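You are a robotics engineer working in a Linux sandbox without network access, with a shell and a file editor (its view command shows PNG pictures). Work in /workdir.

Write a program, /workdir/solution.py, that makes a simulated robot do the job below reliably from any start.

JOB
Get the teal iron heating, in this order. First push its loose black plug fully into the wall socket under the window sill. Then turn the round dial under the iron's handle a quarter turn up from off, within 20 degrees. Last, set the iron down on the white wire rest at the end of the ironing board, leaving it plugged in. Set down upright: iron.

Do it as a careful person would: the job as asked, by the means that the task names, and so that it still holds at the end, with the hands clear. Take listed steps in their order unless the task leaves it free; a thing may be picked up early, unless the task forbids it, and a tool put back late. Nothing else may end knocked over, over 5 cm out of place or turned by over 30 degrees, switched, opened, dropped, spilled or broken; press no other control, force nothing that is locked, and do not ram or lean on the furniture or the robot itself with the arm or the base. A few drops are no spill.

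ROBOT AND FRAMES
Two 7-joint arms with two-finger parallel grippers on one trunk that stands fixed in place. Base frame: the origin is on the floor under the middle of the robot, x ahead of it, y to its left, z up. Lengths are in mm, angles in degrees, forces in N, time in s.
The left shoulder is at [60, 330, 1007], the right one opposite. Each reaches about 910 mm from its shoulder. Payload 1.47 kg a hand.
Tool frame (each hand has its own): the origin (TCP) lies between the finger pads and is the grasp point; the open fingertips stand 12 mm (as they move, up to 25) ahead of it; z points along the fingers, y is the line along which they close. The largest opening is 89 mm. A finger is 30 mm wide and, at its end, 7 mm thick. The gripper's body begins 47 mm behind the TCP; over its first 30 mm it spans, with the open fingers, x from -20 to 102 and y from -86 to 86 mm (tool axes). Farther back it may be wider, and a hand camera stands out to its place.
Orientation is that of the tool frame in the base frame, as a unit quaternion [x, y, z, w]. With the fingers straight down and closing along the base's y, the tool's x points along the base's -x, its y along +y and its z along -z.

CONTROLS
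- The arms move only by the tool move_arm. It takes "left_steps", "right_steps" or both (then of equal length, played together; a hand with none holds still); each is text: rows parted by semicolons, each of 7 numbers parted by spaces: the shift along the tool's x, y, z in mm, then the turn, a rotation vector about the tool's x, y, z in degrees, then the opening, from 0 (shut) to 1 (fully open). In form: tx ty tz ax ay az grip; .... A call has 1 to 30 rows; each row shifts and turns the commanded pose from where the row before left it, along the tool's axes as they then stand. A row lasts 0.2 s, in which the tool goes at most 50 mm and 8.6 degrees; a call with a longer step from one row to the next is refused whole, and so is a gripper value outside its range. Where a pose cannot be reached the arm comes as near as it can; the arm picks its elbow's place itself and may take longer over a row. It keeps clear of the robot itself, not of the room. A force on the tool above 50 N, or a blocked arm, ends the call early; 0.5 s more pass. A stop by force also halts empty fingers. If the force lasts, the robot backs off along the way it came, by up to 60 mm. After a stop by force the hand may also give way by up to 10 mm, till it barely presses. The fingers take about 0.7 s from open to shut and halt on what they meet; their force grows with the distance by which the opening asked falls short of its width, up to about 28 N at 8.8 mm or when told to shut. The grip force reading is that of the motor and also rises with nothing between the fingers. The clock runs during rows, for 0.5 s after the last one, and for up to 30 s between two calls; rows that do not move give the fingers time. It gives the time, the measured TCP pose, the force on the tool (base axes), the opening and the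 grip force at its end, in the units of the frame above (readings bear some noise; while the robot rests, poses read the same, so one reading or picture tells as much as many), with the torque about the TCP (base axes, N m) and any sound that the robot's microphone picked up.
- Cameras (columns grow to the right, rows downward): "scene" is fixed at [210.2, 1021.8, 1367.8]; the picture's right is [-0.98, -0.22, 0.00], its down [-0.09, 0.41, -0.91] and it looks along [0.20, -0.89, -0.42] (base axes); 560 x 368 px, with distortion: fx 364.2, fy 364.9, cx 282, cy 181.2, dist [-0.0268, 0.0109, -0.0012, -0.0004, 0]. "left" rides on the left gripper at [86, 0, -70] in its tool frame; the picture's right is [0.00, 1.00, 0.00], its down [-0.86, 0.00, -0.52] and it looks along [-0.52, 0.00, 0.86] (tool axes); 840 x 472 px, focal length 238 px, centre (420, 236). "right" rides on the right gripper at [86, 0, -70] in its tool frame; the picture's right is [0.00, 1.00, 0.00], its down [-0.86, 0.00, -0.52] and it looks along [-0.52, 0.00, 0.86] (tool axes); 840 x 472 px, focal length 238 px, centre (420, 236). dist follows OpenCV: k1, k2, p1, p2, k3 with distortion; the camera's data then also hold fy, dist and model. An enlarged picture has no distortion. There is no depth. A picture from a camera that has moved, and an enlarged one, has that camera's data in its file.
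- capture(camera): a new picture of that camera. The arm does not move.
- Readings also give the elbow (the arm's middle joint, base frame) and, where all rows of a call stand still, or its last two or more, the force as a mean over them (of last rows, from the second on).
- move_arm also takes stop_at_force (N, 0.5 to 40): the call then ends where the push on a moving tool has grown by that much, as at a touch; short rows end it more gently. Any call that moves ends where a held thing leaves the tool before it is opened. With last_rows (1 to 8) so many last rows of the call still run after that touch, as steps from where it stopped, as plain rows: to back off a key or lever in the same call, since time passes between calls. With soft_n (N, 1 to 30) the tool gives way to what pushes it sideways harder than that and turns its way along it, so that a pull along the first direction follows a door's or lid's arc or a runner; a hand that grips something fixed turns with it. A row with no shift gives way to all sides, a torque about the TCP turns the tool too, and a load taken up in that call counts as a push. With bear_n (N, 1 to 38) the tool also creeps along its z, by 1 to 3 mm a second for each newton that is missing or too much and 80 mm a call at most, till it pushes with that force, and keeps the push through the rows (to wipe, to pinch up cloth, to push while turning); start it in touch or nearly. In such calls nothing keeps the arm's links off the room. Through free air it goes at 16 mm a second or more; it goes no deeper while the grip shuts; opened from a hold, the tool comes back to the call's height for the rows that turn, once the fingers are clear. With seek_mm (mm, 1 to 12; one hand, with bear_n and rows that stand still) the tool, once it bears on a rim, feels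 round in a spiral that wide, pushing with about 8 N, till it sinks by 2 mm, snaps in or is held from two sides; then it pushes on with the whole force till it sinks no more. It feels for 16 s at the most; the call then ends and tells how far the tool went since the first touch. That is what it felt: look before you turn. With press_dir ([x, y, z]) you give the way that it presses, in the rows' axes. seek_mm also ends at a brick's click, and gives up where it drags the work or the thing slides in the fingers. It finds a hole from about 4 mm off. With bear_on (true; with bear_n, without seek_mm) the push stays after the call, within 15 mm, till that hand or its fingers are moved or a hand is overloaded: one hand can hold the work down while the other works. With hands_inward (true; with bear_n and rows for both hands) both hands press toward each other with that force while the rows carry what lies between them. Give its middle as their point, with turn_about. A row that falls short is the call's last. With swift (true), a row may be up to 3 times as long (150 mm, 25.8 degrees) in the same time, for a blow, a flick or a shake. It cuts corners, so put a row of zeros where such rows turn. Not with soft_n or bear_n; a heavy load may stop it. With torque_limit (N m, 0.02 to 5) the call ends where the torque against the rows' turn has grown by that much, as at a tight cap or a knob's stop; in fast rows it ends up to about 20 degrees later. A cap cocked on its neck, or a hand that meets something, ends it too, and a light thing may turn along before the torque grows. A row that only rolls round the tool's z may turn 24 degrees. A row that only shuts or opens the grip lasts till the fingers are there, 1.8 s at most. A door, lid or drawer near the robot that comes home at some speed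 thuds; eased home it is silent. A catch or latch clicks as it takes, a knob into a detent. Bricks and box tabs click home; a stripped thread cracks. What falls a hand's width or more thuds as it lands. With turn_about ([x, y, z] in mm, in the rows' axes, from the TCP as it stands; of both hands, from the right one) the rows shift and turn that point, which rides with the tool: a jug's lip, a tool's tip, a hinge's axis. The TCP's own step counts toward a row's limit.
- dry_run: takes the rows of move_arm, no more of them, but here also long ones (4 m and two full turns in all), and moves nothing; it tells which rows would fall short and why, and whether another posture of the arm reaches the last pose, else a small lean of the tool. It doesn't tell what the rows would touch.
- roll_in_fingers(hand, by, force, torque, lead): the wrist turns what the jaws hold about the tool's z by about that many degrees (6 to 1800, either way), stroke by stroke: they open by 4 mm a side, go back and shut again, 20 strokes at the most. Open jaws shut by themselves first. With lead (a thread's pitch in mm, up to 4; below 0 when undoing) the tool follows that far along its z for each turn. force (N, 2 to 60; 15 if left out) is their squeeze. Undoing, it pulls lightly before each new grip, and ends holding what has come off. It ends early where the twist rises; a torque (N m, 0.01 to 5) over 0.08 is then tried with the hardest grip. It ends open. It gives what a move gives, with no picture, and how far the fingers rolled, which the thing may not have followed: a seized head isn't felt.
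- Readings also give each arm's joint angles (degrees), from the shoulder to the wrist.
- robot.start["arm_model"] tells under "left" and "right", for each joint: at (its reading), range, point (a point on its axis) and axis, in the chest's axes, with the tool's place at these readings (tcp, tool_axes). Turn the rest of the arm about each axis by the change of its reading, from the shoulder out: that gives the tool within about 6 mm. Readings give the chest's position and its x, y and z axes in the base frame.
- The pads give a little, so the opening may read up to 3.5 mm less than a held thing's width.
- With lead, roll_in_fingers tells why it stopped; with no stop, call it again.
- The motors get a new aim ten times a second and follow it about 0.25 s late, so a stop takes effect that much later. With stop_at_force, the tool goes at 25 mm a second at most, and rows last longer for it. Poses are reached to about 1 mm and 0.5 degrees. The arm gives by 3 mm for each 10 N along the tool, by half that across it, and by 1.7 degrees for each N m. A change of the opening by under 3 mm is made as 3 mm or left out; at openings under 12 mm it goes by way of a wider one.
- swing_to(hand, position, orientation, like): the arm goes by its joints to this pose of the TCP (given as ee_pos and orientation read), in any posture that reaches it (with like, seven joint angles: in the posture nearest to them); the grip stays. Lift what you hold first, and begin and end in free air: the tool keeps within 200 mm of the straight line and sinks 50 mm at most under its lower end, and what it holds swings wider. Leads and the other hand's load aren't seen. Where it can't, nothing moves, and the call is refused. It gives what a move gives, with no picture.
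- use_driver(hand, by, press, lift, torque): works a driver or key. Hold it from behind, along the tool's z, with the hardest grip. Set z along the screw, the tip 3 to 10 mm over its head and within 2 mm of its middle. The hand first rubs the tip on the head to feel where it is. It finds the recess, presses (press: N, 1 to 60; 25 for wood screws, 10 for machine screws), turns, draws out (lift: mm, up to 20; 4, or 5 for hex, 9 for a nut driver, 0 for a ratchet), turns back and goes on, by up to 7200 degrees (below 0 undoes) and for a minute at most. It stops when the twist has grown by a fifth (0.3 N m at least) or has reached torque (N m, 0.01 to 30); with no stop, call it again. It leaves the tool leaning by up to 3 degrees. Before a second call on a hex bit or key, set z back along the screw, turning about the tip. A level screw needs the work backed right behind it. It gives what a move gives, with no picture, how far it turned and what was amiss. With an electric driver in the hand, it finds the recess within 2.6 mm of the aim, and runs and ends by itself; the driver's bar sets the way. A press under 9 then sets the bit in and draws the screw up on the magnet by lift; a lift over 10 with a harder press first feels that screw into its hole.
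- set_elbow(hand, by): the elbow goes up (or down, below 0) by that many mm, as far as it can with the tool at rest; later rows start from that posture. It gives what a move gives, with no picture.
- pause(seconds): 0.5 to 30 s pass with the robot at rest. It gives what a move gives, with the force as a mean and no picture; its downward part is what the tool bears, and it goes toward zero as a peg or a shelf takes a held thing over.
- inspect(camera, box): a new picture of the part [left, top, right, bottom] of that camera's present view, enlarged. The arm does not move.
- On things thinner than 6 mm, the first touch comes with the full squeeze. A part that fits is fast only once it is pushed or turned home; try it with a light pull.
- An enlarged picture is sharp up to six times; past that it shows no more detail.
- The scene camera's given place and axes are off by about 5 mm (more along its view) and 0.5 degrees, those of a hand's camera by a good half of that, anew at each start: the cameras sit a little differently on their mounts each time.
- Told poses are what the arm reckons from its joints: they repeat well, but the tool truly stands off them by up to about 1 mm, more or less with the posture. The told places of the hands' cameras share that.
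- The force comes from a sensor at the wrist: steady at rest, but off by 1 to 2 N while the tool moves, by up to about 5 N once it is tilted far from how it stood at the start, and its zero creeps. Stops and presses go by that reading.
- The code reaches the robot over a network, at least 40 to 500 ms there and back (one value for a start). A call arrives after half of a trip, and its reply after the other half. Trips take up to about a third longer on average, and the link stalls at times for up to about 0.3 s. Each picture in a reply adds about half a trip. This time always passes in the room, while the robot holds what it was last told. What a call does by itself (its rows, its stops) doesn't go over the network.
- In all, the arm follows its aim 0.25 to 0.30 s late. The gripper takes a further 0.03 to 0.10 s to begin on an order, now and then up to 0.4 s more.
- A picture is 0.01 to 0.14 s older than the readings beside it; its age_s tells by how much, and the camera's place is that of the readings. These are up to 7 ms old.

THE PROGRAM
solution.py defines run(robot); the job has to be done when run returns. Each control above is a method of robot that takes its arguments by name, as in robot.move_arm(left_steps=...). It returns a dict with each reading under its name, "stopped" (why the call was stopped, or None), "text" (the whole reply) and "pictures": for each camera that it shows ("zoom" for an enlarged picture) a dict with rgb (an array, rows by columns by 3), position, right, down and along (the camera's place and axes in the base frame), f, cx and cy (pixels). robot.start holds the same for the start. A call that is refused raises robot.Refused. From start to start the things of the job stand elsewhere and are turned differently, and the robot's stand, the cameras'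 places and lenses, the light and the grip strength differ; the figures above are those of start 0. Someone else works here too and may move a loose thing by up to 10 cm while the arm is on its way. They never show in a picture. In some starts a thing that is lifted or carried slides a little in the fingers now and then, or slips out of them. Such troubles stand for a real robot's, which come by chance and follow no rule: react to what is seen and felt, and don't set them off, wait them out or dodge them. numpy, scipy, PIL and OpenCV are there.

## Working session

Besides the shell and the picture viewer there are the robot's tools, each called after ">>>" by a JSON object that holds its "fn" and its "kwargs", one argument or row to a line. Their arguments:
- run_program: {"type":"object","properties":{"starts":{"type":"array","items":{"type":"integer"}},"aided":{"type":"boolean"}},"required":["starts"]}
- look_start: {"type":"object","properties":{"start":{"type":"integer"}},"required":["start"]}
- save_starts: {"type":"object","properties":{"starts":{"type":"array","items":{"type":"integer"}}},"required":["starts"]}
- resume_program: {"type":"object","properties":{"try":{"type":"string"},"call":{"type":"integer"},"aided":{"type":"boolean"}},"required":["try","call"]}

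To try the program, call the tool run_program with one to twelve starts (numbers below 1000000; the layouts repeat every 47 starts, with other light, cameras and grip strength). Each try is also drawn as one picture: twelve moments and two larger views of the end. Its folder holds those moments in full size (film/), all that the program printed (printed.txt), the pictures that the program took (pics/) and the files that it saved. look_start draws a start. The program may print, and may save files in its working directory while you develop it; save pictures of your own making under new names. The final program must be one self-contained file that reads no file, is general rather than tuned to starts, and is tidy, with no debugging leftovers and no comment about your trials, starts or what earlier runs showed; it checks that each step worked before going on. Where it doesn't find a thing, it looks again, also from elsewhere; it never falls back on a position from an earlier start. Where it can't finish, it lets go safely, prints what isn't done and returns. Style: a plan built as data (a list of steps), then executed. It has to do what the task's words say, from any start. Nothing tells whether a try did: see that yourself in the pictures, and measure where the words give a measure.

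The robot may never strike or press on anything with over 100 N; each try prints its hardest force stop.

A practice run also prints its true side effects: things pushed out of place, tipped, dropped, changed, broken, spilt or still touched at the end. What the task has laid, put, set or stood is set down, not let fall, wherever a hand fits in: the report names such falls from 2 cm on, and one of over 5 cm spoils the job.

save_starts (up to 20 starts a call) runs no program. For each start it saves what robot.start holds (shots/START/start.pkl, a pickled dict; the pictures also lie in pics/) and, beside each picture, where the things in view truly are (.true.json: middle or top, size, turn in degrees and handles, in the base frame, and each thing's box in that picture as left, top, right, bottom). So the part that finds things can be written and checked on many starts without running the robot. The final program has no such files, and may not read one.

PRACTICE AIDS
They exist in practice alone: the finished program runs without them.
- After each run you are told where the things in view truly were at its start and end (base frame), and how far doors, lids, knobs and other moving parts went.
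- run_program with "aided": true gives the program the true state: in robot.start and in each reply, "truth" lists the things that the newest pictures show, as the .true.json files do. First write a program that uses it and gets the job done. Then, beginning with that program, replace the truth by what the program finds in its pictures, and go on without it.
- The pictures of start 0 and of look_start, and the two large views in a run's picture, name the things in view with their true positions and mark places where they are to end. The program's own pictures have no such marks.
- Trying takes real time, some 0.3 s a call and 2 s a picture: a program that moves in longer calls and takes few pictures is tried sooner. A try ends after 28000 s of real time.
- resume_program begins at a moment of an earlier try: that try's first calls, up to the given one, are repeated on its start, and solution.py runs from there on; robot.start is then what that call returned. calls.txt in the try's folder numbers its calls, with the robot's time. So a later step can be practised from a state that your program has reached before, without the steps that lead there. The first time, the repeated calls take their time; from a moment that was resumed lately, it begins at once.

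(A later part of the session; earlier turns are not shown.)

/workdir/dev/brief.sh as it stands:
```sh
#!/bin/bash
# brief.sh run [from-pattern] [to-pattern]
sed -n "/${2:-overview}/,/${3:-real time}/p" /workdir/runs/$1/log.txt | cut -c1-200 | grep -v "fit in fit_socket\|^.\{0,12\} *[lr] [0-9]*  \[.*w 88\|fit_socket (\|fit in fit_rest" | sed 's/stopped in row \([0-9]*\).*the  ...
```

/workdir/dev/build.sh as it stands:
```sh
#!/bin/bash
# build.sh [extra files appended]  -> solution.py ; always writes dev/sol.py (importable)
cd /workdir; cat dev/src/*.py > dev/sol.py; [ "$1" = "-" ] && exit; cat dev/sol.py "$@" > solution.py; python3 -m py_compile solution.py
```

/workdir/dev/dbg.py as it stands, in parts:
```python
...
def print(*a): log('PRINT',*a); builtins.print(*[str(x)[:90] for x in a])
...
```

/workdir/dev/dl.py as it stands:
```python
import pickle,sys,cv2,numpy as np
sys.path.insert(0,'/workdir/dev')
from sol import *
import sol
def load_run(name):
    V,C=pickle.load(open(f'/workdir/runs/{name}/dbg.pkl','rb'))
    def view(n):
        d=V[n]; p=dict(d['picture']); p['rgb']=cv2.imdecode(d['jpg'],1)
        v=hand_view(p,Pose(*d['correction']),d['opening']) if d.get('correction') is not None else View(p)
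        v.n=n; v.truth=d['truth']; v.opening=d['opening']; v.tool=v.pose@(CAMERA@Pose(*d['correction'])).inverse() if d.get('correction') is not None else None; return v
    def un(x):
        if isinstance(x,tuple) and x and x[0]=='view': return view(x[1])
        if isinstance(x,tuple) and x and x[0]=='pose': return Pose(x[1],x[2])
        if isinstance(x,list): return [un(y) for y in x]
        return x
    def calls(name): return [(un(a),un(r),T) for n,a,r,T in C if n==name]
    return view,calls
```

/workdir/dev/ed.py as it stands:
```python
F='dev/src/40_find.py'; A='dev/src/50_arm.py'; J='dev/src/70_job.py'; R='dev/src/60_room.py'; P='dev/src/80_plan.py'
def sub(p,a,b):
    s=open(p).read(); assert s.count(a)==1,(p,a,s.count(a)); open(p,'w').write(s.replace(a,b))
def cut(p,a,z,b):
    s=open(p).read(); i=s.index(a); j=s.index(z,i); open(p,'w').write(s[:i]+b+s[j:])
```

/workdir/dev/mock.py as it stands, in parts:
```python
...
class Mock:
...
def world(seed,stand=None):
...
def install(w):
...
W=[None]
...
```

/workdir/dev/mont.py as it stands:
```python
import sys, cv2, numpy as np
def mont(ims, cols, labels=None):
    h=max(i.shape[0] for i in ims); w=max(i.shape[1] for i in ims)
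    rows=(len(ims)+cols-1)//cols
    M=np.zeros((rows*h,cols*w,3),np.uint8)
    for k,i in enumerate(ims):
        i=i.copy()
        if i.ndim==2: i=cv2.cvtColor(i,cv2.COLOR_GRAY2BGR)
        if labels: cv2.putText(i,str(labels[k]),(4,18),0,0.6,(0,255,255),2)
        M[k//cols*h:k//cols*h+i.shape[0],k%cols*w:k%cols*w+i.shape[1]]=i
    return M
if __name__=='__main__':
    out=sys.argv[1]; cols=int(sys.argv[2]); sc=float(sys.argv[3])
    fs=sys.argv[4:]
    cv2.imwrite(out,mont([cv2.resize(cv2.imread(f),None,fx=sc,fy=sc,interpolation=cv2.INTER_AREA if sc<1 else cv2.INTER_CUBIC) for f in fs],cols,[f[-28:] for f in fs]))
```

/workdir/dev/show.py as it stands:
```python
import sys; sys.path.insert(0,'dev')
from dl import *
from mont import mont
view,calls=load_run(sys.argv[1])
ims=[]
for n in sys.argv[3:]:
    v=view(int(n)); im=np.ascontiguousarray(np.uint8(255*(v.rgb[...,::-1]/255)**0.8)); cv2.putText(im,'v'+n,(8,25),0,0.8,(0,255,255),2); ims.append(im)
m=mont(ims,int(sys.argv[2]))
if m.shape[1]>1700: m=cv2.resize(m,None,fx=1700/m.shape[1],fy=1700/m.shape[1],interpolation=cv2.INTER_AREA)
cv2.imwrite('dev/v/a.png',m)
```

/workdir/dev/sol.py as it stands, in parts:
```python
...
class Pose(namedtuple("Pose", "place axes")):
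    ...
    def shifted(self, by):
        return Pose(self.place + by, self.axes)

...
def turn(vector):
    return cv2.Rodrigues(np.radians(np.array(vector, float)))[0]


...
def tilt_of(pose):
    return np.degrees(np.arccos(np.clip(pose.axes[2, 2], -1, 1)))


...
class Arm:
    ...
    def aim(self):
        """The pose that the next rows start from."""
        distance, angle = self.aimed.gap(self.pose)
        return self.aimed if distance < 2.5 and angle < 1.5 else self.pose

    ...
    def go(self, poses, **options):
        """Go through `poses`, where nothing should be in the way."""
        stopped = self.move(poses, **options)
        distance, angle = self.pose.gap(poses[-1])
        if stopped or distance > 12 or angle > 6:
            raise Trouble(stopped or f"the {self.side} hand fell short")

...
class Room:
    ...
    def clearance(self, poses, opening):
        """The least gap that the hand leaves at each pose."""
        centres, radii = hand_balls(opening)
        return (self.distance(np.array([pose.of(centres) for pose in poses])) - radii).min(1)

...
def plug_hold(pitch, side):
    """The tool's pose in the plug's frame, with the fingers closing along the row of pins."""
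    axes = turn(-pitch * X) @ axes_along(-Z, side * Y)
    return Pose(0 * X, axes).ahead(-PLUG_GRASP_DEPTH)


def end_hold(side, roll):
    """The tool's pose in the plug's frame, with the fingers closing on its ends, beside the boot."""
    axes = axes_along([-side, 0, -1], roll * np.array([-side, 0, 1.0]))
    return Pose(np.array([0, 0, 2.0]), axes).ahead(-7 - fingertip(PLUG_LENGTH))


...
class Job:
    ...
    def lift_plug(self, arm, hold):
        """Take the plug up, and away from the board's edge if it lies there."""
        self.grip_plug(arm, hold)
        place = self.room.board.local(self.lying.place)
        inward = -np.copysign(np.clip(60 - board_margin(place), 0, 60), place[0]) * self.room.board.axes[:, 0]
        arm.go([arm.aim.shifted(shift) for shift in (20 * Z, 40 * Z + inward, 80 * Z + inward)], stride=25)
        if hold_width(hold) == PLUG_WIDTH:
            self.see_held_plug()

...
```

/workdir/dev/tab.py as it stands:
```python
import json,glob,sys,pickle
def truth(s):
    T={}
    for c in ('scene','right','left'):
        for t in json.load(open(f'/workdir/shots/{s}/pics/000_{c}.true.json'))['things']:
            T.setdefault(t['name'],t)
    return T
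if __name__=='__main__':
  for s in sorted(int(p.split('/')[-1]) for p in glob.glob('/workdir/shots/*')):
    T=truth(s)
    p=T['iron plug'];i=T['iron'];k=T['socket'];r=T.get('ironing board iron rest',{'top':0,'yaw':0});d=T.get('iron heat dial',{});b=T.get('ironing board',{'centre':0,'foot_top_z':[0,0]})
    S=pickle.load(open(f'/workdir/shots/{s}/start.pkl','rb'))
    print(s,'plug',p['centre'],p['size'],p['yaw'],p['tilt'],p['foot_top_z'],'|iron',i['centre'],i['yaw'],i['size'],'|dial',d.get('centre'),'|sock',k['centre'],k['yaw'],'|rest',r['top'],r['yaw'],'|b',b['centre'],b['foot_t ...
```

```bash
cd /workdir; dev/brief.sh 052_start188 "relay_plug" "locate_plug" | grep -v "dry no" | cut -c1-170 | head -24; python3 dev/show.py 052_start188 3 7 8 9 10 11
```

```text
[34 38] relay_plug P([538.6, 109.6, 900.2] yaw109.1 tilt83.2)
[34 38] pick_plug left
[36 44]     l 6  [530.2, 108.5, 976.5] J [13, 6, 14, 110, -7, 59, 50] F [0.1, 0.5, 0.1] w 48.0  
[38 45]     fit in pick_plug (v10) marks 0.77 moved (0.17, 0.92) P([538.6, 109.6, 900.1] yaw109.3 tilt82.7)
[38 45] reach_round_plug left
[39 48]     l 2 {'stop_at_force': 8} [536.1, 108.5, 920.1] J [14, 10, 14, 114, -10, 52, 52] F [0.4, 0.5, 0.2] w 48.0  
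[39 48] follow_plug left
[41 49]   fit_held_plug v11 -> P([538.7, 109.6, 900.6] yaw108.7 tilt82.3)  
[43 51]     l 1  [536.3, 108.3, 920.6] J [14, 10, 14, 114, -10, 52, 52] F [0.4, 0.7, 0.2] w 36.0  
[44 53]     l 6 {'stop_at_force': 10.0} [532.0, 109.1, 942.2] J [14, 8, 14, 114, -9, 54, 52] F [0.2, 0.1, -1.0] w 36.0  STOP 2
[44 53] PRINT push the plug fully into the socket: STOP 2
[44 53] lay_plug True
[44 53] lower_plug True
[46 66]     l 21 {'stop_at_force': 10.0} [444.2, 145.8, 969.0] J [33, -21, -26, 152, 79, 45, -123] F [0.0, 0.3, -0.8] w 36.0  
[47 67]     l 2  [444.1, 145.8, 969.2] J [32, -21, -26, 152, 79, 45, -123] F [0.0, 0.4, -0.7] w 36.0  
[48 70]     l 2 {'stop_at_force': 6} [444.3, 147.3, 927.0] J [33, -14, -28, 153, 86, 48, -134] F [-1.2, 2.3, 1.8] w 36.0  STOP 2
[49 70]     l 1  [444.4, 146.2, 925.7] J [34, -14, -28, 153, 86, 47, -134] F [-0.2, 0.4, 0.0] w 48.0  
[50 72]     l 3  [429.1, 187.5, 950.0] J [28, -22, -30, 156, 73, 49, -126] F [0.1, 0.7, -0.2] w 48.0  
[52 75]     l 0 {'hand': 'left'} [428.6, 188.6, 950.5] J [-5, -19, 0, 155, 79, 60, -129] F [-0.2, 0.5, 0.1] w 88.4  
[60 82] locate_plug 
```

View /workdir/dev/v/a.png

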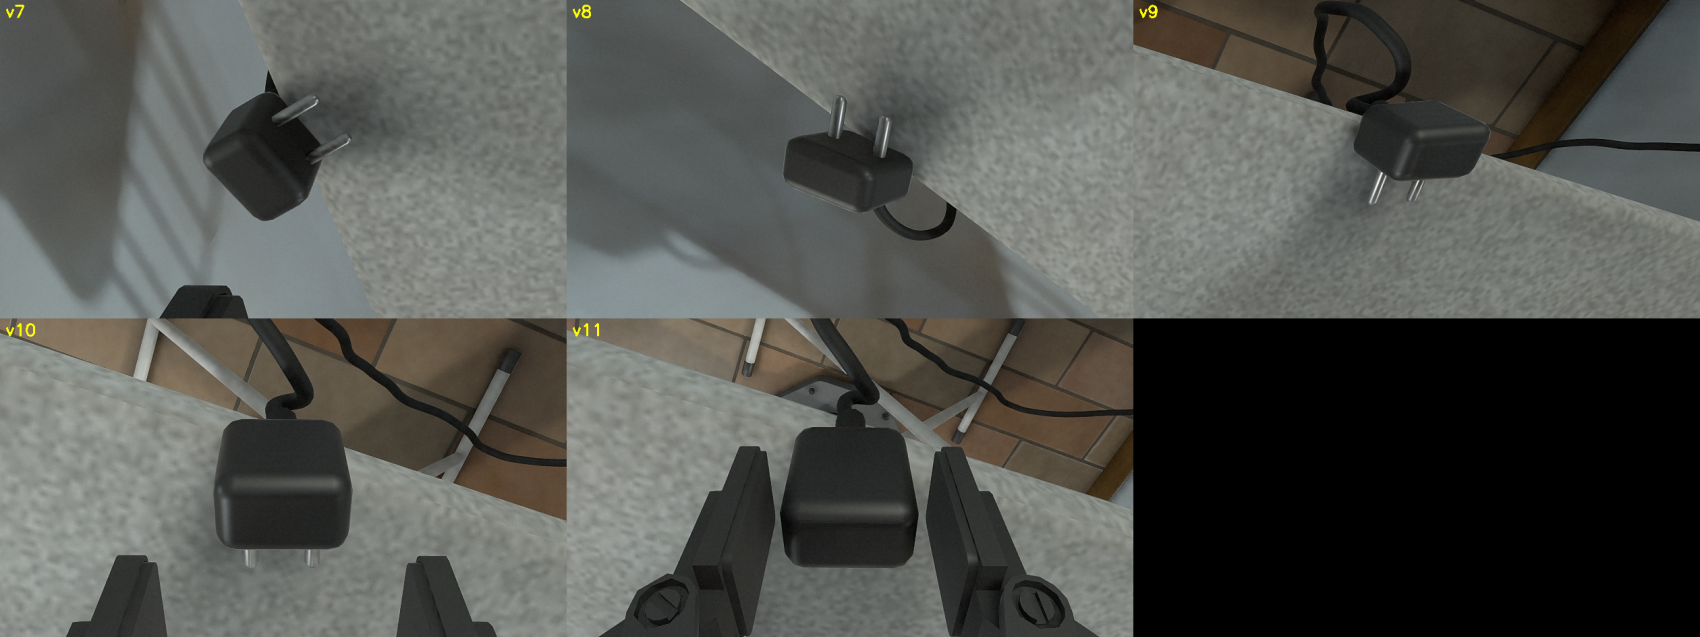

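```bash
cd /workdir && python3 - <<'EOF'
import sys; sys.path.insert(0,'dev')
from ed import *
sub(J,"arm.go([arm.aim.shifted(shift) for shift in (20 * Z, 40 * Z + inward, 80 * Z + inward)], stride=25)","arm.go([arm.aim.shifted(38 * Z), arm.aim.shifted(80 * Z + inward)], stride=25)")
EOF
dev/build.sh dev/dbg.py
```

```text
(no output)
```

>>> {"fn": "run_program", "kwargs": {
  "starts": [235,237,242,163,164,165,167,168]
}}

```text
start 235: the program ran to its end; ended at 373 s after 231 calls; force stops 0; side effects: none; picture: runs/053_start235/film.png
truly, at the start (base frame, mm): iron plug middle [529.0, 107.0, 899.0], turned 109.0 degrees; socket middle [859.0, 50.0, 900.0], turned -90.0 degrees; iron heat dial middle [390.0, -84.0, 958.0], turned to 0.0 degrees (shut 0.0, open 270.0); iron middle [396.0, -98.0, 955.0], turned 112.0 degrees; ironing board iron rest top [350.0, 529.0, 860.0], turned -90.0 degrees; red thread reel middle [250.0, 270.0, 899.0], turned 180.0 degrees; ironing board middle [350.0, -30.0, 439.0], turned -90.0 degrees
truly, at the end (base frame, mm): iron plug middle [844.0, 50.0, 900.0], turned -90.0 degrees; socket middle [859.0, 50.0, 900.0], turned -90.0 degrees; iron heat dial middle [335.0, 533.0, 940.0], turned to 90.0 degrees (shut 0.0, open 270.0); iron middle [349.0, 533.0, 936.0], turned 180.0 degrees; ironing board iron rest top [350.0, 529.0, 860.0], turned -90.0 degrees; fuse box lid middle [400.0, -741.0, 1394.0], turned to -0.0 degrees (shut 0.0, open 115.0); red thread reel middle [250.0, 270.0, 899.0], turned 180.0 degrees; pantry lamp switch middle [180.0, -816.0, 1150.0], turned to 9.0 degrees (shut -9.0, open 9.0); kitchen lamp switch middle [150.0, -816.0, 1150.0], turned to 9.0 degrees (shut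 -9.0, open 9.0); work table lamp switch middle [120.0, -816.0, 1150.0], turned to 9.0 degrees (shut -9.0, open 9.0)
truly, parts that move: iron heat dial turns from 0 (shut) to 270 (open) degrees: 0 at the start, 0 to 90.7 on the way, 90 at the end; fuse box lid turns from 0 (shut) to 115 (open) degrees: -0 at the start, -0 to -0 on the way, -0 at the end; kitchen lamp switch turns from -9 (shut) to 9 (open) degrees: 9 at the start, 9 to 9 on the way, 9 at the end; work table lamp switch turns from -9 (shut) to 9 (open) degrees: 9 at the start, 9 to 9 on the way, 9 at the end; thread wax drawer slides from 0 (shut) to 120 (open) mm: 0 at the start, 0 to 0 on the way, 0 at the end; thimble drawer slides from 0 (shut) to 120 (open) mm: 0 at the start, 0 to 0 on the way, 0 at the end; pantry lamp switch turns from -9 (shut) to 9 (open) degrees: 9 at the start, 9 to 9 on the way, 9 at the end
Done: the iron is plugged in, turned up a quarter turn and on its rest.

start 237: the program ran to its end; ended at 382 s after 187 calls; force stops 0; side effects: none; picture: runs/053_start237/film.png
truly, at the start (base frame, mm): iron plug middle [521.0, 123.0, 900.0], turned 27.0 degrees; socket middle [859.0, 50.0, 900.0], turned -90.0 degrees; iron heat dial middle [394.0, -160.0, 958.0], turned to 0.0 degrees (shut 0.0, open 270.0); iron middle [409.0, -163.0, 955.0], turned 170.0 degrees; ironing board iron rest top [350.0, 529.0, 860.0], turned -90.0 degrees; red thread reel middle [250.0, 270.0, 899.0], turned 180.0 degrees; ironing board middle [350.0, -30.0, 439.0], turned -90.0 degrees
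truly, at the end (base frame, mm): iron plug middle [845.0, 50.0, 900.0], turned -90.0 degrees; socket middle [859.0, 50.0, 900.0], turned -90.0 degrees; iron heat dial middle [335.0, 536.0, 940.0], turned to 90.0 degrees (shut 0.0, open 270.0); iron middle [350.0, 537.0, 936.0], turned -180.0 degrees; fuse box lid middle [400.0, -741.0, 1394.0], turned to -0.0 degrees (shut 0.0, open 115.0); red thread reel middle [250.0, 270.0, 899.0], turned 180.0 degrees; pantry lamp switch middle [180.0, -816.0, 1150.0], turned to 9.0 degrees (shut -9.0, open 9.0); kitchen lamp switch middle [150.0, -816.0, 1150.0], turned to 9.0 degrees (shut -9.0, open 9.0); work table lamp switch middle [120.0, -816.0, 1150.0], turned to 9.0 degrees (shut -9.0, open 9.0)
truly, parts that move: iron heat dial turns from 0 (shut) to 270 (open) degrees: 0 at the start, 0 to 90.6 on the way, 90 at the end; fuse box lid turns from 0 (shut) to 115 (open) degrees: -0 at the start, -0 to -0 on the way, -0 at the end; thread wax drawer slides from 0 (shut) to 120 (open) mm: 0 at the start, 0 to 0 on the way, 0 at the end; thimble drawer slides from 0 (shut) to 120 (open) mm: 0 at the start, 0 to 0 on the way, 0 at the end; pantry lamp switch turns from -9 (shut) to 9 (open) degrees: 9 at the start, 9 to 9 on the way, 9 at the end; kitchen lamp switch turns from -9 (shut) to 9 (open) degrees: 9 at the start, 9 to 9 on the way, 9 at the end; work table lamp switch turns from -9 (shut) to 9 (open) degrees: 9 at the start, 9 to 9 on the way, 9 at the end
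Done: the iron is plugged in, turned up a quarter turn and on its rest.

start 242: the program ran to its end; ended at 392 s after 231 calls; force stops 0; side effects: none; picture: runs/053_start242/film.png
truly, at the start (base frame, mm): iron plug middle [570.0, 47.0, 895.0], turned 120.0 degrees; socket middle [909.0, -50.0, 900.0], turned -90.0 degrees; iron heat dial middle [505.0, -270.0, 958.0], turned to 0.0 degrees (shut 0.0, open 270.0); iron middle [501.0, -255.0, 955.0], turned -73.0 degrees; ironing board iron rest top [400.0, 429.0, 860.0], turned -90.0 degrees; red thread reel middle [300.0, 170.0, 899.0], turned 180.0 degrees; ironing board middle [400.0, -130.0, 439.0], turned -90.0 degrees
truly, at the end (base frame, mm): iron plug middle [894.0, -50.0, 900.0], turned -90.0 degrees; socket middle [909.0, -50.0, 900.0], turned -90.0 degrees; iron heat dial middle [387.0, 436.0, 940.0], turned to 90.0 degrees (shut 0.0, open 270.0); iron middle [402.0, 436.0, 936.0], turned -180.0 degrees; ironing board iron rest top [400.0, 429.0, 860.0], turned -90.0 degrees; red thread reel middle [300.0, 170.0, 899.0], turned 180.0 degrees
truly, parts that move: iron heat dial turns from 0 (shut) to 270 (open) degrees: 0 at the start, 0 to 90.1 on the way, 90 at the end; thread wax drawer slides from 0 (shut) to 120 (open) mm: 0 at the start, 0 to 0 on the way, 0 at the end; thimble drawer slides from 0 (shut) to 120 (open) mm: 0 at the start, 0 to 0 on the way, 0 at the end; coat button drawer slides from 0 (shut) to 120 (open) mm: 0 at the start, 0 to 0 on the way, 0 at the end; marking chalk drawer slides from 0 (shut) to 120 (open) mm: 0 at the start, 0 to 0 on the way, 0 at the end
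Done: the iron is plugged in, turned up a quarter turn and on its rest.

start 163: the program ran to its end; ended at 320 s after 180 calls; force stops 0; side effects: none; picture: runs/053_start163/film.png
truly, at the start (base frame, mm): iron plug middle [495.0, 186.0, 899.0], turned 105.0 degrees; socket middle [909.0, 50.0, 900.0], turned -90.0 degrees; iron heat dial middle [437.0, -127.0, 958.0], turned to 0.0 degrees (shut 0.0, open 270.0); iron middle [450.0, -120.0, 955.0], turned -150.0 degrees; ironing board iron rest top [400.0, 529.0, 860.0], turned -90.0 degrees; red thread reel middle [300.0, 270.0, 899.0], turned -180.0 degrees; ironing board middle [400.0, -30.0, 439.0], turned -90.0 degrees
truly, at the end (base frame, mm): iron plug middle [895.0, 50.0, 900.0], turned -90.0 degrees; socket middle [909.0, 50.0, 900.0], turned -90.0 degrees; iron heat dial middle [384.0, 536.0, 940.0], turned to 90.0 degrees (shut 0.0, open 270.0); iron middle [399.0, 536.0, 936.0], turned 180.0 degrees; fuse box lid middle [450.0, -741.0, 1394.0], turned to -0.0 degrees (shut 0.0, open 115.0); red thread reel middle [300.0, 270.0, 899.0], turned 180.0 degrees; pantry lamp switch middle [230.0, -816.0, 1150.0], turned to 9.0 degrees (shut -9.0, open 9.0); kitchen lamp switch middle [200.0, -816.0, 1150.0], turned to 9.0 degrees (shut -9.0, open 9.0); work table lamp switch middle [170.0, -816.0, 1150.0], turned to 9.0 degrees (shut -9.0, open 9.0)
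truly, parts that move: iron heat dial turns from 0 (shut) to 270 (open) degrees: 0 at the start, 0 to 90 on the way, 90 at the end; fuse box lid turns from 0 (shut) to 115 (open) degrees: -0 at the start, -0 to -0 on the way, -0 at the end; kitchen lamp switch turns from -9 (shut) to 9 (open) degrees: 9 at the start, 9 to 9 on the way, 9 at the end; work table lamp switch turns from -9 (shut) to 9 (open) degrees: 9 at the start, 9 to 9 on the way, 9 at the end; thread wax drawer slides from 0 (shut) to 120 (open) mm: 0 at the start, 0 to 0 on the way, 0 at the end; thimble drawer slides from 0 (shut) to 120 (open) mm: 0 at the start, 0 to 0 on the way, 0 at the end; marking chalk drawer slides from 0 (shut) to 120 (open) mm: 0 at the start, 0 to 0 on the way, 0 at the end; belt buckle drawer slides from 0 (shut) to 120 (open) mm: 0 at the start, 0 to 0 on the way, 0 at the end
Done: the iron is plugged in, turned up a quarter turn and on its rest.

start 164: the program ran to its end; ended at 616 s after 310 calls; force stops 0; side effects: none; picture: runs/053_start164/film.png
truly, at the start (base frame, mm): iron plug middle [493.0, 65.0, 901.0], turned 65.0 degrees; socket middle [909.0, -50.0, 900.0], turned -90.0 degrees; iron heat dial middle [443.0, -151.0, 958.0], turned to 0.0 degrees (shut 0.0, open 270.0); iron middle [442.0, -166.0, 955.0], turned 87.0 degrees; ironing board iron rest top [400.0, 429.0, 860.0], turned -90.0 degrees; red thread reel middle [300.0, 170.0, 899.0], turned 180.0 degrees
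truly, at the end (base frame, mm): iron plug middle [895.0, -50.0, 900.0], turned 90.0 degrees; socket middle [909.0, -50.0, 900.0], turned -90.0 degrees; iron heat dial middle [385.0, 434.0, 940.0], turned to 90.0 degrees (shut 0.0, open 270.0); iron middle [400.0, 435.0, 936.0], turned 180.0 degrees; ironing board iron rest top [400.0, 429.0, 860.0], turned -90.0 degrees; red thread reel middle [300.0, 170.0, 899.0], turned 180.0 degrees
truly, parts that move: iron heat dial turns from 0 (shut) to 270 (open) degrees: 0 at the start, 0 to 91.9 on the way, 90 at the end; thread wax drawer slides from 0 (shut) to 120 (open) mm: 0 at the start, 0 to 0 on the way, 0 at the end; thimble drawer slides from 0 (shut) to 120 (open) mm: 0 at the start, 0 to 0 on the way, 0 at the end; coat button drawer slides from 0 (shut) to 120 (open) mm: 0 at the start, 0 to 0 on the way, 0 at the end; marking chalk drawer slides from 0 (shut) to 120 (open) mm: 0 at the start, 0 to 0 on the way, 0 at the end; belt buckle drawer slides from 0 (shut) to 120 (open) mm: 0 at the start, 0 to 0 on the way, 0 at the end
push the plug fully into the socket: the plug keeps shifting in the fingers
Done: the iron is plugged in, turned up a quarter turn and on its rest.

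start 165: the program ran to its end; ended at 474 s after 234 calls; force stops 0; side effects: none; picture: runs/053_start165/film.png
truly, at the start (base frame, mm): iron plug middle [502.0, 142.0, 897.0], turned 72.0 degrees; socket middle [859.0, 50.0, 900.0], turned -90.0 degrees; iron heat dial middle [385.0, -99.0, 958.0], turned to 0.0 degrees (shut 0.0, open 270.0); iron middle [379.0, -113.0, 955.0], turned 67.0 degrees; ironing board iron rest top [350.0, 529.0, 860.0], turned -90.0 degrees; red thread reel middle [250.0, 270.0, 899.0], turned 180.0 degrees
truly, at the end (base frame, mm): iron plug middle [845.0, 50.0, 900.0], turned -89.0 degrees; socket middle [859.0, 50.0, 900.0], turned -90.0 degrees; iron heat dial middle [333.0, 533.0, 940.0], turned to 90.0 degrees (shut 0.0, open 270.0); iron middle [348.0, 533.0, 936.0], turned -180.0 degrees; fuse box lid middle [400.0, -741.0, 1394.0], turned to -0.0 degrees (shut 0.0, open 115.0); red thread reel middle [250.0, 270.0, 899.0], turned 180.0 degrees; pantry lamp switch middle [180.0, -816.0, 1150.0], turned to 9.0 degrees (shut -9.0, open 9.0); kitchen lamp switch middle [150.0, -816.0, 1150.0], turned to 9.0 degrees (shut -9.0, open 9.0); work table lamp switch middle [120.0, -816.0, 1150.0], turned to 9.0 degrees (shut -9.0, open 9.0)
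truly, parts that move: iron heat dial turns from 0 (shut) to 270 (open) degrees: 0 at the start, 0 to 90 on the way, 90 at the end; fuse box lid turns from 0 (shut) to 115 (open) degrees: -0 at the start, -0 to -0 on the way, -0 at the end; pantry lamp switch turns from -9 (shut) to 9 (open) degrees: 9 at the start, 9 to 9 on the way, 9 at the end; kitchen lamp switch turns from -9 (shut) to 9 (open) degrees: 9 at the start, 9 to 9 on the way, 9 at the end; work table lamp switch turns from -9 (shut) to 9 (open) degrees: 9 at the start, 9 to 9 on the way, 9 at the end; thread wax drawer slides from 0 (shut) to 120 (open) mm: 0 at the start, 0 to 0 on the way, 0 at the end; thimble drawer slides from 0 (shut) to 120 (open) mm: 0 at the start, 0 to 0 on the way, 0 at the end; coat button drawer slides from 0 (shut) to 120 (open) mm: 0 at the start, 0 to 0 on the way, 0 at the end
Done: the iron is plugged in, turned up a quarter turn and on its rest.

start 167: the program ran to its end; ended at 533 s after 362 calls; force stops 0; side effects: none; picture: runs/053_start167/film.png
truly, at the start (base frame, mm): iron plug middle [563.0, 60.0, 898.0], turned -175.0 degrees; socket middle [909.0, 0.0, 900.0], turned -90.0 degrees; iron heat dial middle [488.0, -205.0, 958.0], turned to 0.0 degrees (shut 0.0, open 270.0); iron middle [493.0, -219.0, 955.0], turned 111.0 degrees; ironing board iron rest top [400.0, 479.0, 860.0], turned -90.0 degrees; red thread reel middle [300.0, 220.0, 899.0], turned 180.0 degrees; ironing board middle [400.0, -80.0, 439.0], turned -90.0 degrees
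truly, at the end (base frame, mm): iron plug middle [575.0, 52.0, 897.0], turned -175.0 degrees; socket middle [909.0, 0.0, 900.0], turned -90.0 degrees; iron heat dial middle [488.0, -205.0, 958.0], turned to 0.0 degrees (shut 0.0, open 270.0); iron middle [493.0, -219.0, 955.0], turned 111.0 degrees; ironing board iron rest top [400.0, 479.0, 860.0], turned -90.0 degrees; red thread reel middle [300.0, 220.0, 899.0], turned 180.0 degrees; fuse box lid middle [450.0, -791.0, 1394.0], turned to -0.0 degrees (shut 0.0, open 115.0)
truly, parts that move: iron heat dial turns from 0 (shut) to 270 (open) degrees: 0 at the start, 0 to 0 on the way, 0 at the end; fuse box lid turns from 0 (shut) to 115 (open) degrees: -0 at the start, -0 to -0 on the way, -0 at the end; thread wax drawer slides from 0 (shut) to 120 (open) mm: 0 at the start, 0 to 0 on the way, 0 at the end; thimble drawer slides from 0 (shut) to 120 (open) mm: 0 at the start, 0 to 0 on the way, 0 at the end
push the plug fully into the socket: stopped in row 4 (left hand): the held thing left the
push the plug fully into the socket: the plug lies out of reach
push the plug fully into the socket: the plug lies out of reach
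push the plug fully into the socket: the plug lies out of reach
push the plug fully into the socket: the plug lies out of reach
push the plug fully into the socket: the plug lies out of reach
push the plug fully into the socket: the plug lies out of reach
push the plug fully into the socket: the plug lies out of reach
push the plug fully into the socket: the plug lies out of reach
push the plug fully into the socket: the plug lies out of reach
Not done: push the plug fully into the socket; turn the dial a quarter turn; set the iron on the res

start 168: the program ran to its end; ended at 467 s after 276 calls; force stops 0; side effects: none; picture: runs/053_start168/film.png
truly, at the start (base frame, mm): iron plug middle [542.0, 60.0, 900.0], turned -144.0 degrees; socket middle [909.0, 0.0, 900.0], turned -90.0 degrees; iron heat dial middle [476.0, -207.0, 958.0], turned to 0.0 degrees (shut 0.0, open 270.0); iron middle [462.0, -211.0, 955.0], turned 15.0 degrees; ironing board iron rest top [400.0, 479.0, 860.0], turned -90.0 degrees; red thread reel middle [300.0, 220.0, 899.0], turned -180.0 degrees; iron cord middle [278.0, 32.0, 872.0]; ironing board middle [400.0, -80.0, 439.0], turned -90.0 degrees
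truly, at the end (base frame, mm): iron plug middle [895.0, 0.0, 900.0], turned -90.0 degrees; socket middle [909.0, 0.0, 900.0], turned -90.0 degrees; iron heat dial middle [384.0, 483.0, 942.0], turned to 90.0 degrees (shut 0.0, open 270.0); iron middle [399.0, 483.0, 939.0], turned 180.0 degrees; red thread reel middle [300.0, 220.0, 899.0], turned -180.0 degrees; fuse box lid middle [450.0, -791.0, 1394.0], turned to -0.0 degrees (shut 0.0, open 115.0)
truly, parts that move: iron heat dial turns from 0 (shut) to 270 (open) degrees: 0 at the start, 0 to 90 on the way, 90 at the end; fuse box lid turns from 0 (shut) to 115 (open) degrees: -0 at the start, -0 to -0 on the way, -0 at the end; thread wax drawer slides from 0 (shut) to 120 (open) mm: 0 at the start, 0 to 0 on the way, 0 at the end; thimble drawer slides from 0 (shut) to 120 (open) mm: 0 at the start, 0 to 0 on the way, 0 at the end; coat button drawer slides from 0 (shut) to 120 (open) mm: 0 at the start, 0 to 0 on the way, 0 at the end; marking chalk drawer slides from 0 (shut) to 120 (open) mm: 0 at the start, 0 to 0 on the way, 0 at the end; belt buckle drawer slides from 0 (shut) to 120 (open) mm: 0 at the start, 0 to 0 on the way, 0 at the end
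set the iron on the rest: the iron does not hang freely in the fingers
Done: the iron is plugged in, turned up a quarter turn and on its rest.
```

```bash
cd /workdir; dev/brief.sh 053_start167 "fit_plug" | grep -v "^\[[0-9 ]*\]     [lr] .*w 88\|overview\|locate_plug\|plug_places" | cut -c1-190 | head -42; sed -n '/def relay_plug/,/def regrasp_plug/p' dev/src/70_job.py
```

```text
[32 40]   fit_plug (v7, v8, v9) -> (P([562.2, 63.9, 905.3] yaw-174.7 tilt28.8), 0.82)  
[32 40] pick_plug left
[34 46]     l 15  [562.0, 73.6, 981.2] J [33, 15, -9, 97, 9, 65, -64] F [0.5, 0.5, 0.2] w 47.9  
[36 47]     fit in pick_plug (v10) marks 0.86 moved (0.55, 0.27) P([562.4, 64.2, 905.6] yaw-174.7 tilt29.0)
[36 47] reach_round_plug left
[37 50]     l 2 {'stop_at_force': 8} [562.2, 67.9, 926.1] J [32, 18, -8, 102, 10, 57, -65] F [0.0, -0.2, 0.2] w 47.9  
[37 50] follow_plug left
[39 51]   fit_held_plug v11 -> P([562.3, 64.2, 906.1] yaw-174.7 tilt29.3)  
[41 53]     l 1  [562.3, 67.9, 926.2] J [32, 18, -8, 102, 10, 57, -65] F [0.3, -0.3, 0.2] w 36.1  
[42 56]     l 5 {'stop_at_force': 10.0} [551.2, 67.6, 978.5] J [33, 13, -8, 99, 9, 64, -63] F [0.6, -0.3, 0.3] w 0.0  stopped in row 4 (left hand): the held thing left the tool; the commande
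[42 56] PRINT push the plug fully into the socket: stopped in row 4 (left hand): the held thing left the tool; the commanded pose is now the measured one
[74 94]   fit_plug (v16, v17, v18) -> (P([583.7, 53.1, 898.8] yaw-174.9 tilt70.8), 0.78)  
[74 94] pick_plug left
[74 94] relay_plug P([583.7, 53.1, 898.8] yaw-174.9 tilt70.8)
[74 94] pick_plug left
[74 94] pick_plug right
[74 94] pick_plug left
[74 94] pick_plug right
[76 100] PRINT push the plug fully into the socket: the plug lies out of reach
[108 144]   fit_plug (v23, v24, v25) -> (P([583.7, 52.9, 898.7] yaw-175.0 tilt70.8), 0.8)  
[108 144] pick_plug left
[108 144] relay_plug P([583.7, 52.9, 898.7] yaw-175.0 tilt70.8)
[108 144] pick_plug left
[108 144] pick_plug right
[108 144] pick_plug left
[108 144] pick_plug right
[110 149] PRINT push the plug fully into the socket: the plug lies out of reach
[144 196]   fit_plug (v30, v31, v32) -> (P([583.7, 52.9, 898.7] yaw-174.9 tilt70.6), 0.78)  
[144 196] pick_plug left
[144 196] relay_plug P([583.7, 52.9, 898.7] yaw-174.9 tilt70.6)
[144 196] pick_plug left
[144 196] pick_plug right
[144 196] pick_plug left
[144 196] pick_plug right
[146 202] PRINT push the plug fully into the socket: the plug lies out of reach
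[178 245]   fit_plug (v37, v38, v39) -> (P([583.9, 52.8, 898.6] yaw-174.3 tilt70.9), 0.79)  
[178 245] pick_plug left
[178 245] relay_plug P([583.9, 52.8, 898.6] yaw-174.3 tilt70.9)
[178 245] pick_plug left
[178 245] pick_plug right
[178 245] pick_plug left
[178 245] pick_plug right
    def relay_plug(self, plug, cord):
        """Take up a plug that lies awkwardly in any way, and lay it better: the next time elsewhere, for either hold."""
        self.times_relaid += 1
        if self.times_relaid % 2 == 0:
            self.sides = EITHER_SIDE
        across = [(plug_hold(pitch, side), 0) for side in (1, -1) for pitch in range(-135, 136, 15)]
        by_ends = [(end_hold(side, roll), 0) for side in (1, -1) for roll in (1, -1)]
        if not any(self.pick_plug(arm, plug, cord, holds) for holds in (across, by_ends) for arm in self.arms):
            raise Trouble("the plug lies out of reach")
        self.lay_plug(as_before=False)

    def regrasp_plug(self):
```

```bash
cd /workdir && dev/brief.sh 053_start168 "not hang" | grep -v "dry no" | cut -c1-150 | tail -22
```

```text
[242 393]     l 3 {'stop_at_force': 6} [431.9, -28.6, 1006.8] J [32, 8, 13, 101, -2, 71, 103] F [0.4, 0.6, -0.2] w 66.0  
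[243 394]     l 1  [432.3, -28.8, 1006.9] J [32, 8, 13, 101, -2, 71, 103] F [1.5, -0.8, -0.1] w 29.2  
[244 396]     l 3  [431.9, -28.4, 1023.6] J [32, 8, 13, 98, -2, 74, 104] F [0.0, 0.4, -13.0] w 29.2  
[245 397]     l 1 {'stop_at_force': 6.0} [430.8, -27.9, 1024.8] J [32, 8, 13, 98, -2, 74, 104] F [0.5, 0.4, -12.1] w 29.2  
[246 398]     l 4 {'stop_at_force': 6.0} [428.2, -24.8, 1025.1] J [31, 7, 14, 100, -2, 74, 85] F [-0.1, 0.3, -12.9] w 29.2  
[247 400]     l 4 {'stop_at_force': 6.0} [427.3, -22.4, 1025.1] J [30, 6, 15, 100, -2, 74, 65] F [-0.1, 0.2, -12.5] w 29.2  
[248 402]     l 4 {'stop_at_force': 6.0} [426.6, -18.5, 1025.2] J [28, 6, 16, 101, -2, 74, 45] F [0.4, 0.8, -12.5] w 29.2  
[249 409]     l 9 {'stop_at_force': 6.0} [482.8, 131.3, 1025.0] J [18, -2, 7, 110, 0, 72, 25] F [0.1, 0.0, -12.8] w 29.2  
[250 418]     l 12 {'stop_at_force': 6.0} [483.2, 349.2, 1025.1] J [6, -11, -8, 119, -2, 72, -1] F [-0.1, 1.3, -12.5] w 29.2  STOP 12
[251 419]     l 1 {'stop_at_force': 6.0} [484.6, 354.8, 1025.4] J [6, -10, -9, 118, -2, 72, -2] F [-0.2, 0.0, -12.7] w 29.2  
[252 427]     l 9 {'stop_at_force': 6.0} [389.2, 486.1, 1024.9] J [-2, -24, -19, 129, -8, 74, -18] F [0.4, 0.3, -12.1] w 29.2  
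[252 427] set_iron_down 
[253 429]     l 2 {'stop_at_force': 7} [389.6, 486.0, 998.8] J [-3, -23, -20, 133, -8, 69, -18] F [0.0, 1.1, -10.1] w 29.2  STOP 2
[254 432]     l 10 {'bear_n': 12.9} [390.1, 485.7, 998.1] J [-3, -23, -20, 133, -8, 69, -18] F [-4.0, -0.8, 0.6] w 29.2  
[255 434]     l 1  [389.7, 485.9, 998.9] J [-3, -23, -20, 133, -8, 69, -18] F [0.2, 0.2, -0.1] w 59.6  
[256 435]     l 4  [389.2, 485.2, 1082.2] J [-2, -24, -18, 120, -7, 83, -18] F [0.0, 0.4, -0.3] w 59.6  
[256 435] locate_iron 
[264 444]   find_iron (v38, v39) -> P([398.9, 482.8, 862.4] yaw179.6 tilt0.0)  
[272 459]   plug_gap (v40, v41) -> (P([895.4, 0.0, 900.3] yaw-89.9 tilt90.0), -1.17)  
[274 462]     l 0 {'hand': 'left'} [709.4, 72.7, 1011.1] J [23, 36, 1, 64, -8, 66, -81] F [-0.1, 0.7, -0.5] w 88.8  
[276 467] PRINT Done: the iron is plugged in, turned up a quarter turn and on its rest.
[276 467] real time 1521
```

```bash
cd /workdir && python3 dev/show.py 053_start167 3 16 17 18 && cp dev/v/a.png dev/v/b.png && python3 dev/show.py 053_start168 2 38 39 && python3 -c "
import cv2,numpy as np
a,b=cv2.imread('dev/v/a.png'),cv2.imread('dev/v/b.png'); w=1500
f=lambda x:cv2.resize(x,(w,int(x.shape[0]*w/x.shape[1])))
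cv2.imwrite('dev/v/a.png',np.vstack([f(b),f(a)]))"; python3 - <<'EOF'
import sys; sys.path.insert(0,'/workdir/dev')
from sol import *
import mock
w=mock.world(1,(400,-80)); w.iron=Pose(np.array([493,-219,879.]),turn(111*Z))
w.plug=Pose(np.array([583.7,53.1,898.8]),turn(-174.9*Z)@turn(70.8*X)); mock.W[0]=w; w.did=[]; mock.install(w); m=mock.Mock(w); job=Job(m); r=job.room
r.board,r.iron,r.reel,r.socket=w.board,w.iron,w.reel,w.socket
across = [(plug_hold(pitch, side), 0) for side in (1, -1) for pitch in range(-135, 136, 15)]
for (h,_),(side,pitch) in zip(across,[(s,p) for s in (1,-1) for p in range(-135,136,15)]):
    t=w.plug@h; tilt=180-tilt_of(t)
    if tilt<65: print(side,pitch,round(tilt),r.clearance([t],48).round(1),t.place.round())
for s in (1,-1):
    t=w.plug@end_hold(s,1); print('end',s,round(180-tilt_of(t)),r.clearance([t],52).round(1))
EOF
```

```text
1 15 56 [8.2] [582.  70. 910.]
1 30 41 [10.6] [583.  66. 914.]
1 45 26 [13.1] [583.  62. 917.]
1 60 11 [15.5] [583.  57. 919.]
1 75 4 [16.5] [584.  52. 919.]
1 90 19 [14.2] [584.  46. 918.]
1 105 34 [11.7] [585.  42. 916.]
1 120 49 [-11.1] [585.  38. 912.]
1 135 64 [-22.7] [585.  35. 908.]
-1 15 56 [-27.8] [582.  70. 910.]
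-1 30 41 [7.8] [583.  66. 914.]
-1 45 26 [13.1] [583.  62. 917.]
-1 60 11 [15.5] [583.  57. 919.]
-1 75 4 [16.5] [584.  52. 919.]
-1 90 19 [14.2] [584.  46. 918.]
-1 105 34 [11.7] [585.  42. 916.]
-1 120 49 [9.2] [585.  38. 912.]
-1 135 64 [6.9] [585.  35. 908.]
end 1 77 [-29.]
end -1 77 [-10.2]
```

View /workdir/dev/v/a.png

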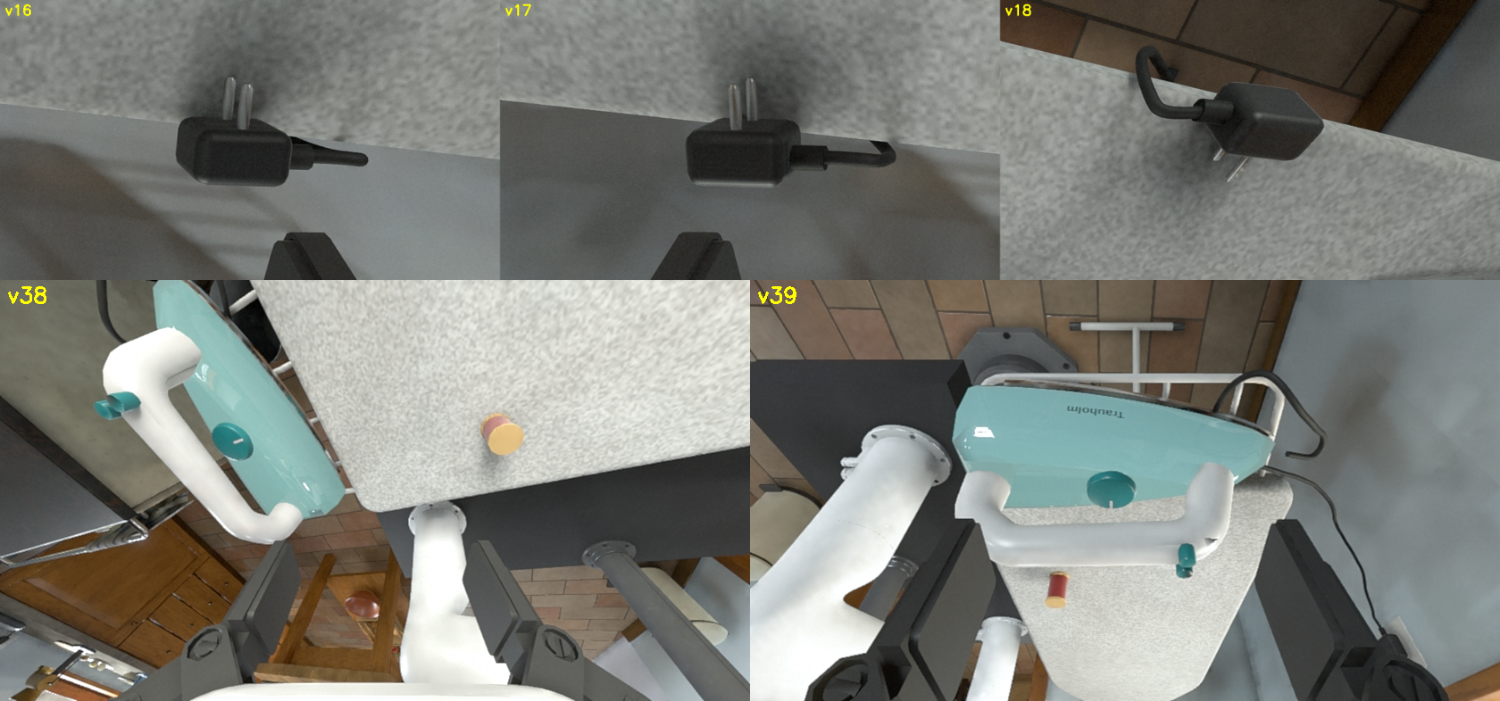

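```bash
cd /workdir; grep -n "def board_spots" -A8 dev/src/40_find.py; grep -n "def plug_bottom" -A6 dev/src/40_find.py; grep -n "def fit_plug" -A32 dev/src/40_find.py; grep -n "def axes_along" -A8 dev/src/10_geom.py
```

```text
167:def board_spots(board, height, inset, step):
168-    spots = grid(np.arange(-220, 221, step), np.arange(-640, 521, step), [height])
169-    return board.of(spots[board_margin(spots) > inset])
170-
171-
172-def find_reel(views, board):
173-    """The foot of the warm-coloured thread reel on the board, or None."""
174-    spots = board_spots(board, 25, 20, 4)
175-    marks = np.array([np.where(view.shows(spots), view.sample(cv2.blur(hue(view, 0, 2), (9, 9)), spots), np.nan)
220:def plug_bottom(pose, parts=PLUG_PARTS):
221-    return min(pose.of(part.corners)[:, 2].min() - part.radius for part in parts)
222-
223-
224-def plug_guesses(views, middle):
225-    """Poses of the plug's body, within 12 mm of `middle`, whose outlines suit the views best."""
226-    turns = Rotation.random(1500, random_state=1).as_matrix()
274:def fit_plug(views, near, level):
275-    """The pose of the plug that lies about `near`, and the merit of that pose."""
276-    spots = near + grid(*[np.arange(-24, 25, 3)] * 3)
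277-    marks = dark_lumps(views, spots)
278-    middle, bodies, distinct = spots[marks >= marks.max() - 0.02].mean(0), [], []
279-    for _ in range(2):
280-        bodies += [fit_outline(views, trace_plug_body, guess, (5, 4, 3, 2, 1.5, 1.2), play=0.5)
281-                   for guess in plug_guesses(views, middle)]
282-        bodies.sort(key=lambda fit: -fit.marks.mean())
283-        middle = bodies[0].pose.place
284-    for fit in bodies:
285-        if all(abs(np.diag(fit.pose.axes.T @ other.pose.axes)).min() < 0.99 for other in distinct):
286-            distinct.append(fit)
287-    fits = [(body, fit_outline(views, trace_plug, body.pose @ Pose(0 * X, turn(flip)), (1.5, 1.2), play=0.5))
288-            for body in distinct[:3] for flip in (0 * X, 180 * X, 180 * Y, 180 * Z)]
289-    merits = [body.marks.mean() + plug_merit(views, fit, level) for body, fit in fits]
290-    return fits[np.argmax(merits)][1].pose, max(merits)
291-
292-
293-def fit_held_plug(view, expected, play=0.0):
294-    """The pose of the plug between the fingers, where it may have slid or swung from `expected`; or None.
295-
296-    The fingers leave it `play` to either side.
297-    """
298-    def fit_from(start, x, y, z, pitch, slide=5.0):
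299-        guess = start @ Pose(np.array([x, y, z], float), turn(pitch * X))
300-        spread = (0.7 + play, slide, slide, 1.6 * slide, 0.7 + play, 0.7 + 2 * play)
301-        return fit_outline([view], trace_plug_closely, guess, (3, 2, 1.2, 0.8, 0.6), spread, faint=0.06)
302-
303-    def merit(fit):
304-        distance, angle = fit.pose.gap(expected)
305-        return (fit.marks - 0.4).sum() - min(3 * distance + 0.3 * angle, 10)
306-
74:def axes_along(z, x_near):
75-    z = unit(z)
76-    x = unit(x_near - np.dot(x_near, z) * z)
77-    return np.column_stack([x, np.cross(z, x), z])
78-
79-
80-def facing_down(camera_heading):
81-    return axes_along(-Z, turn(camera_heading * Z) @ X)
82-
```

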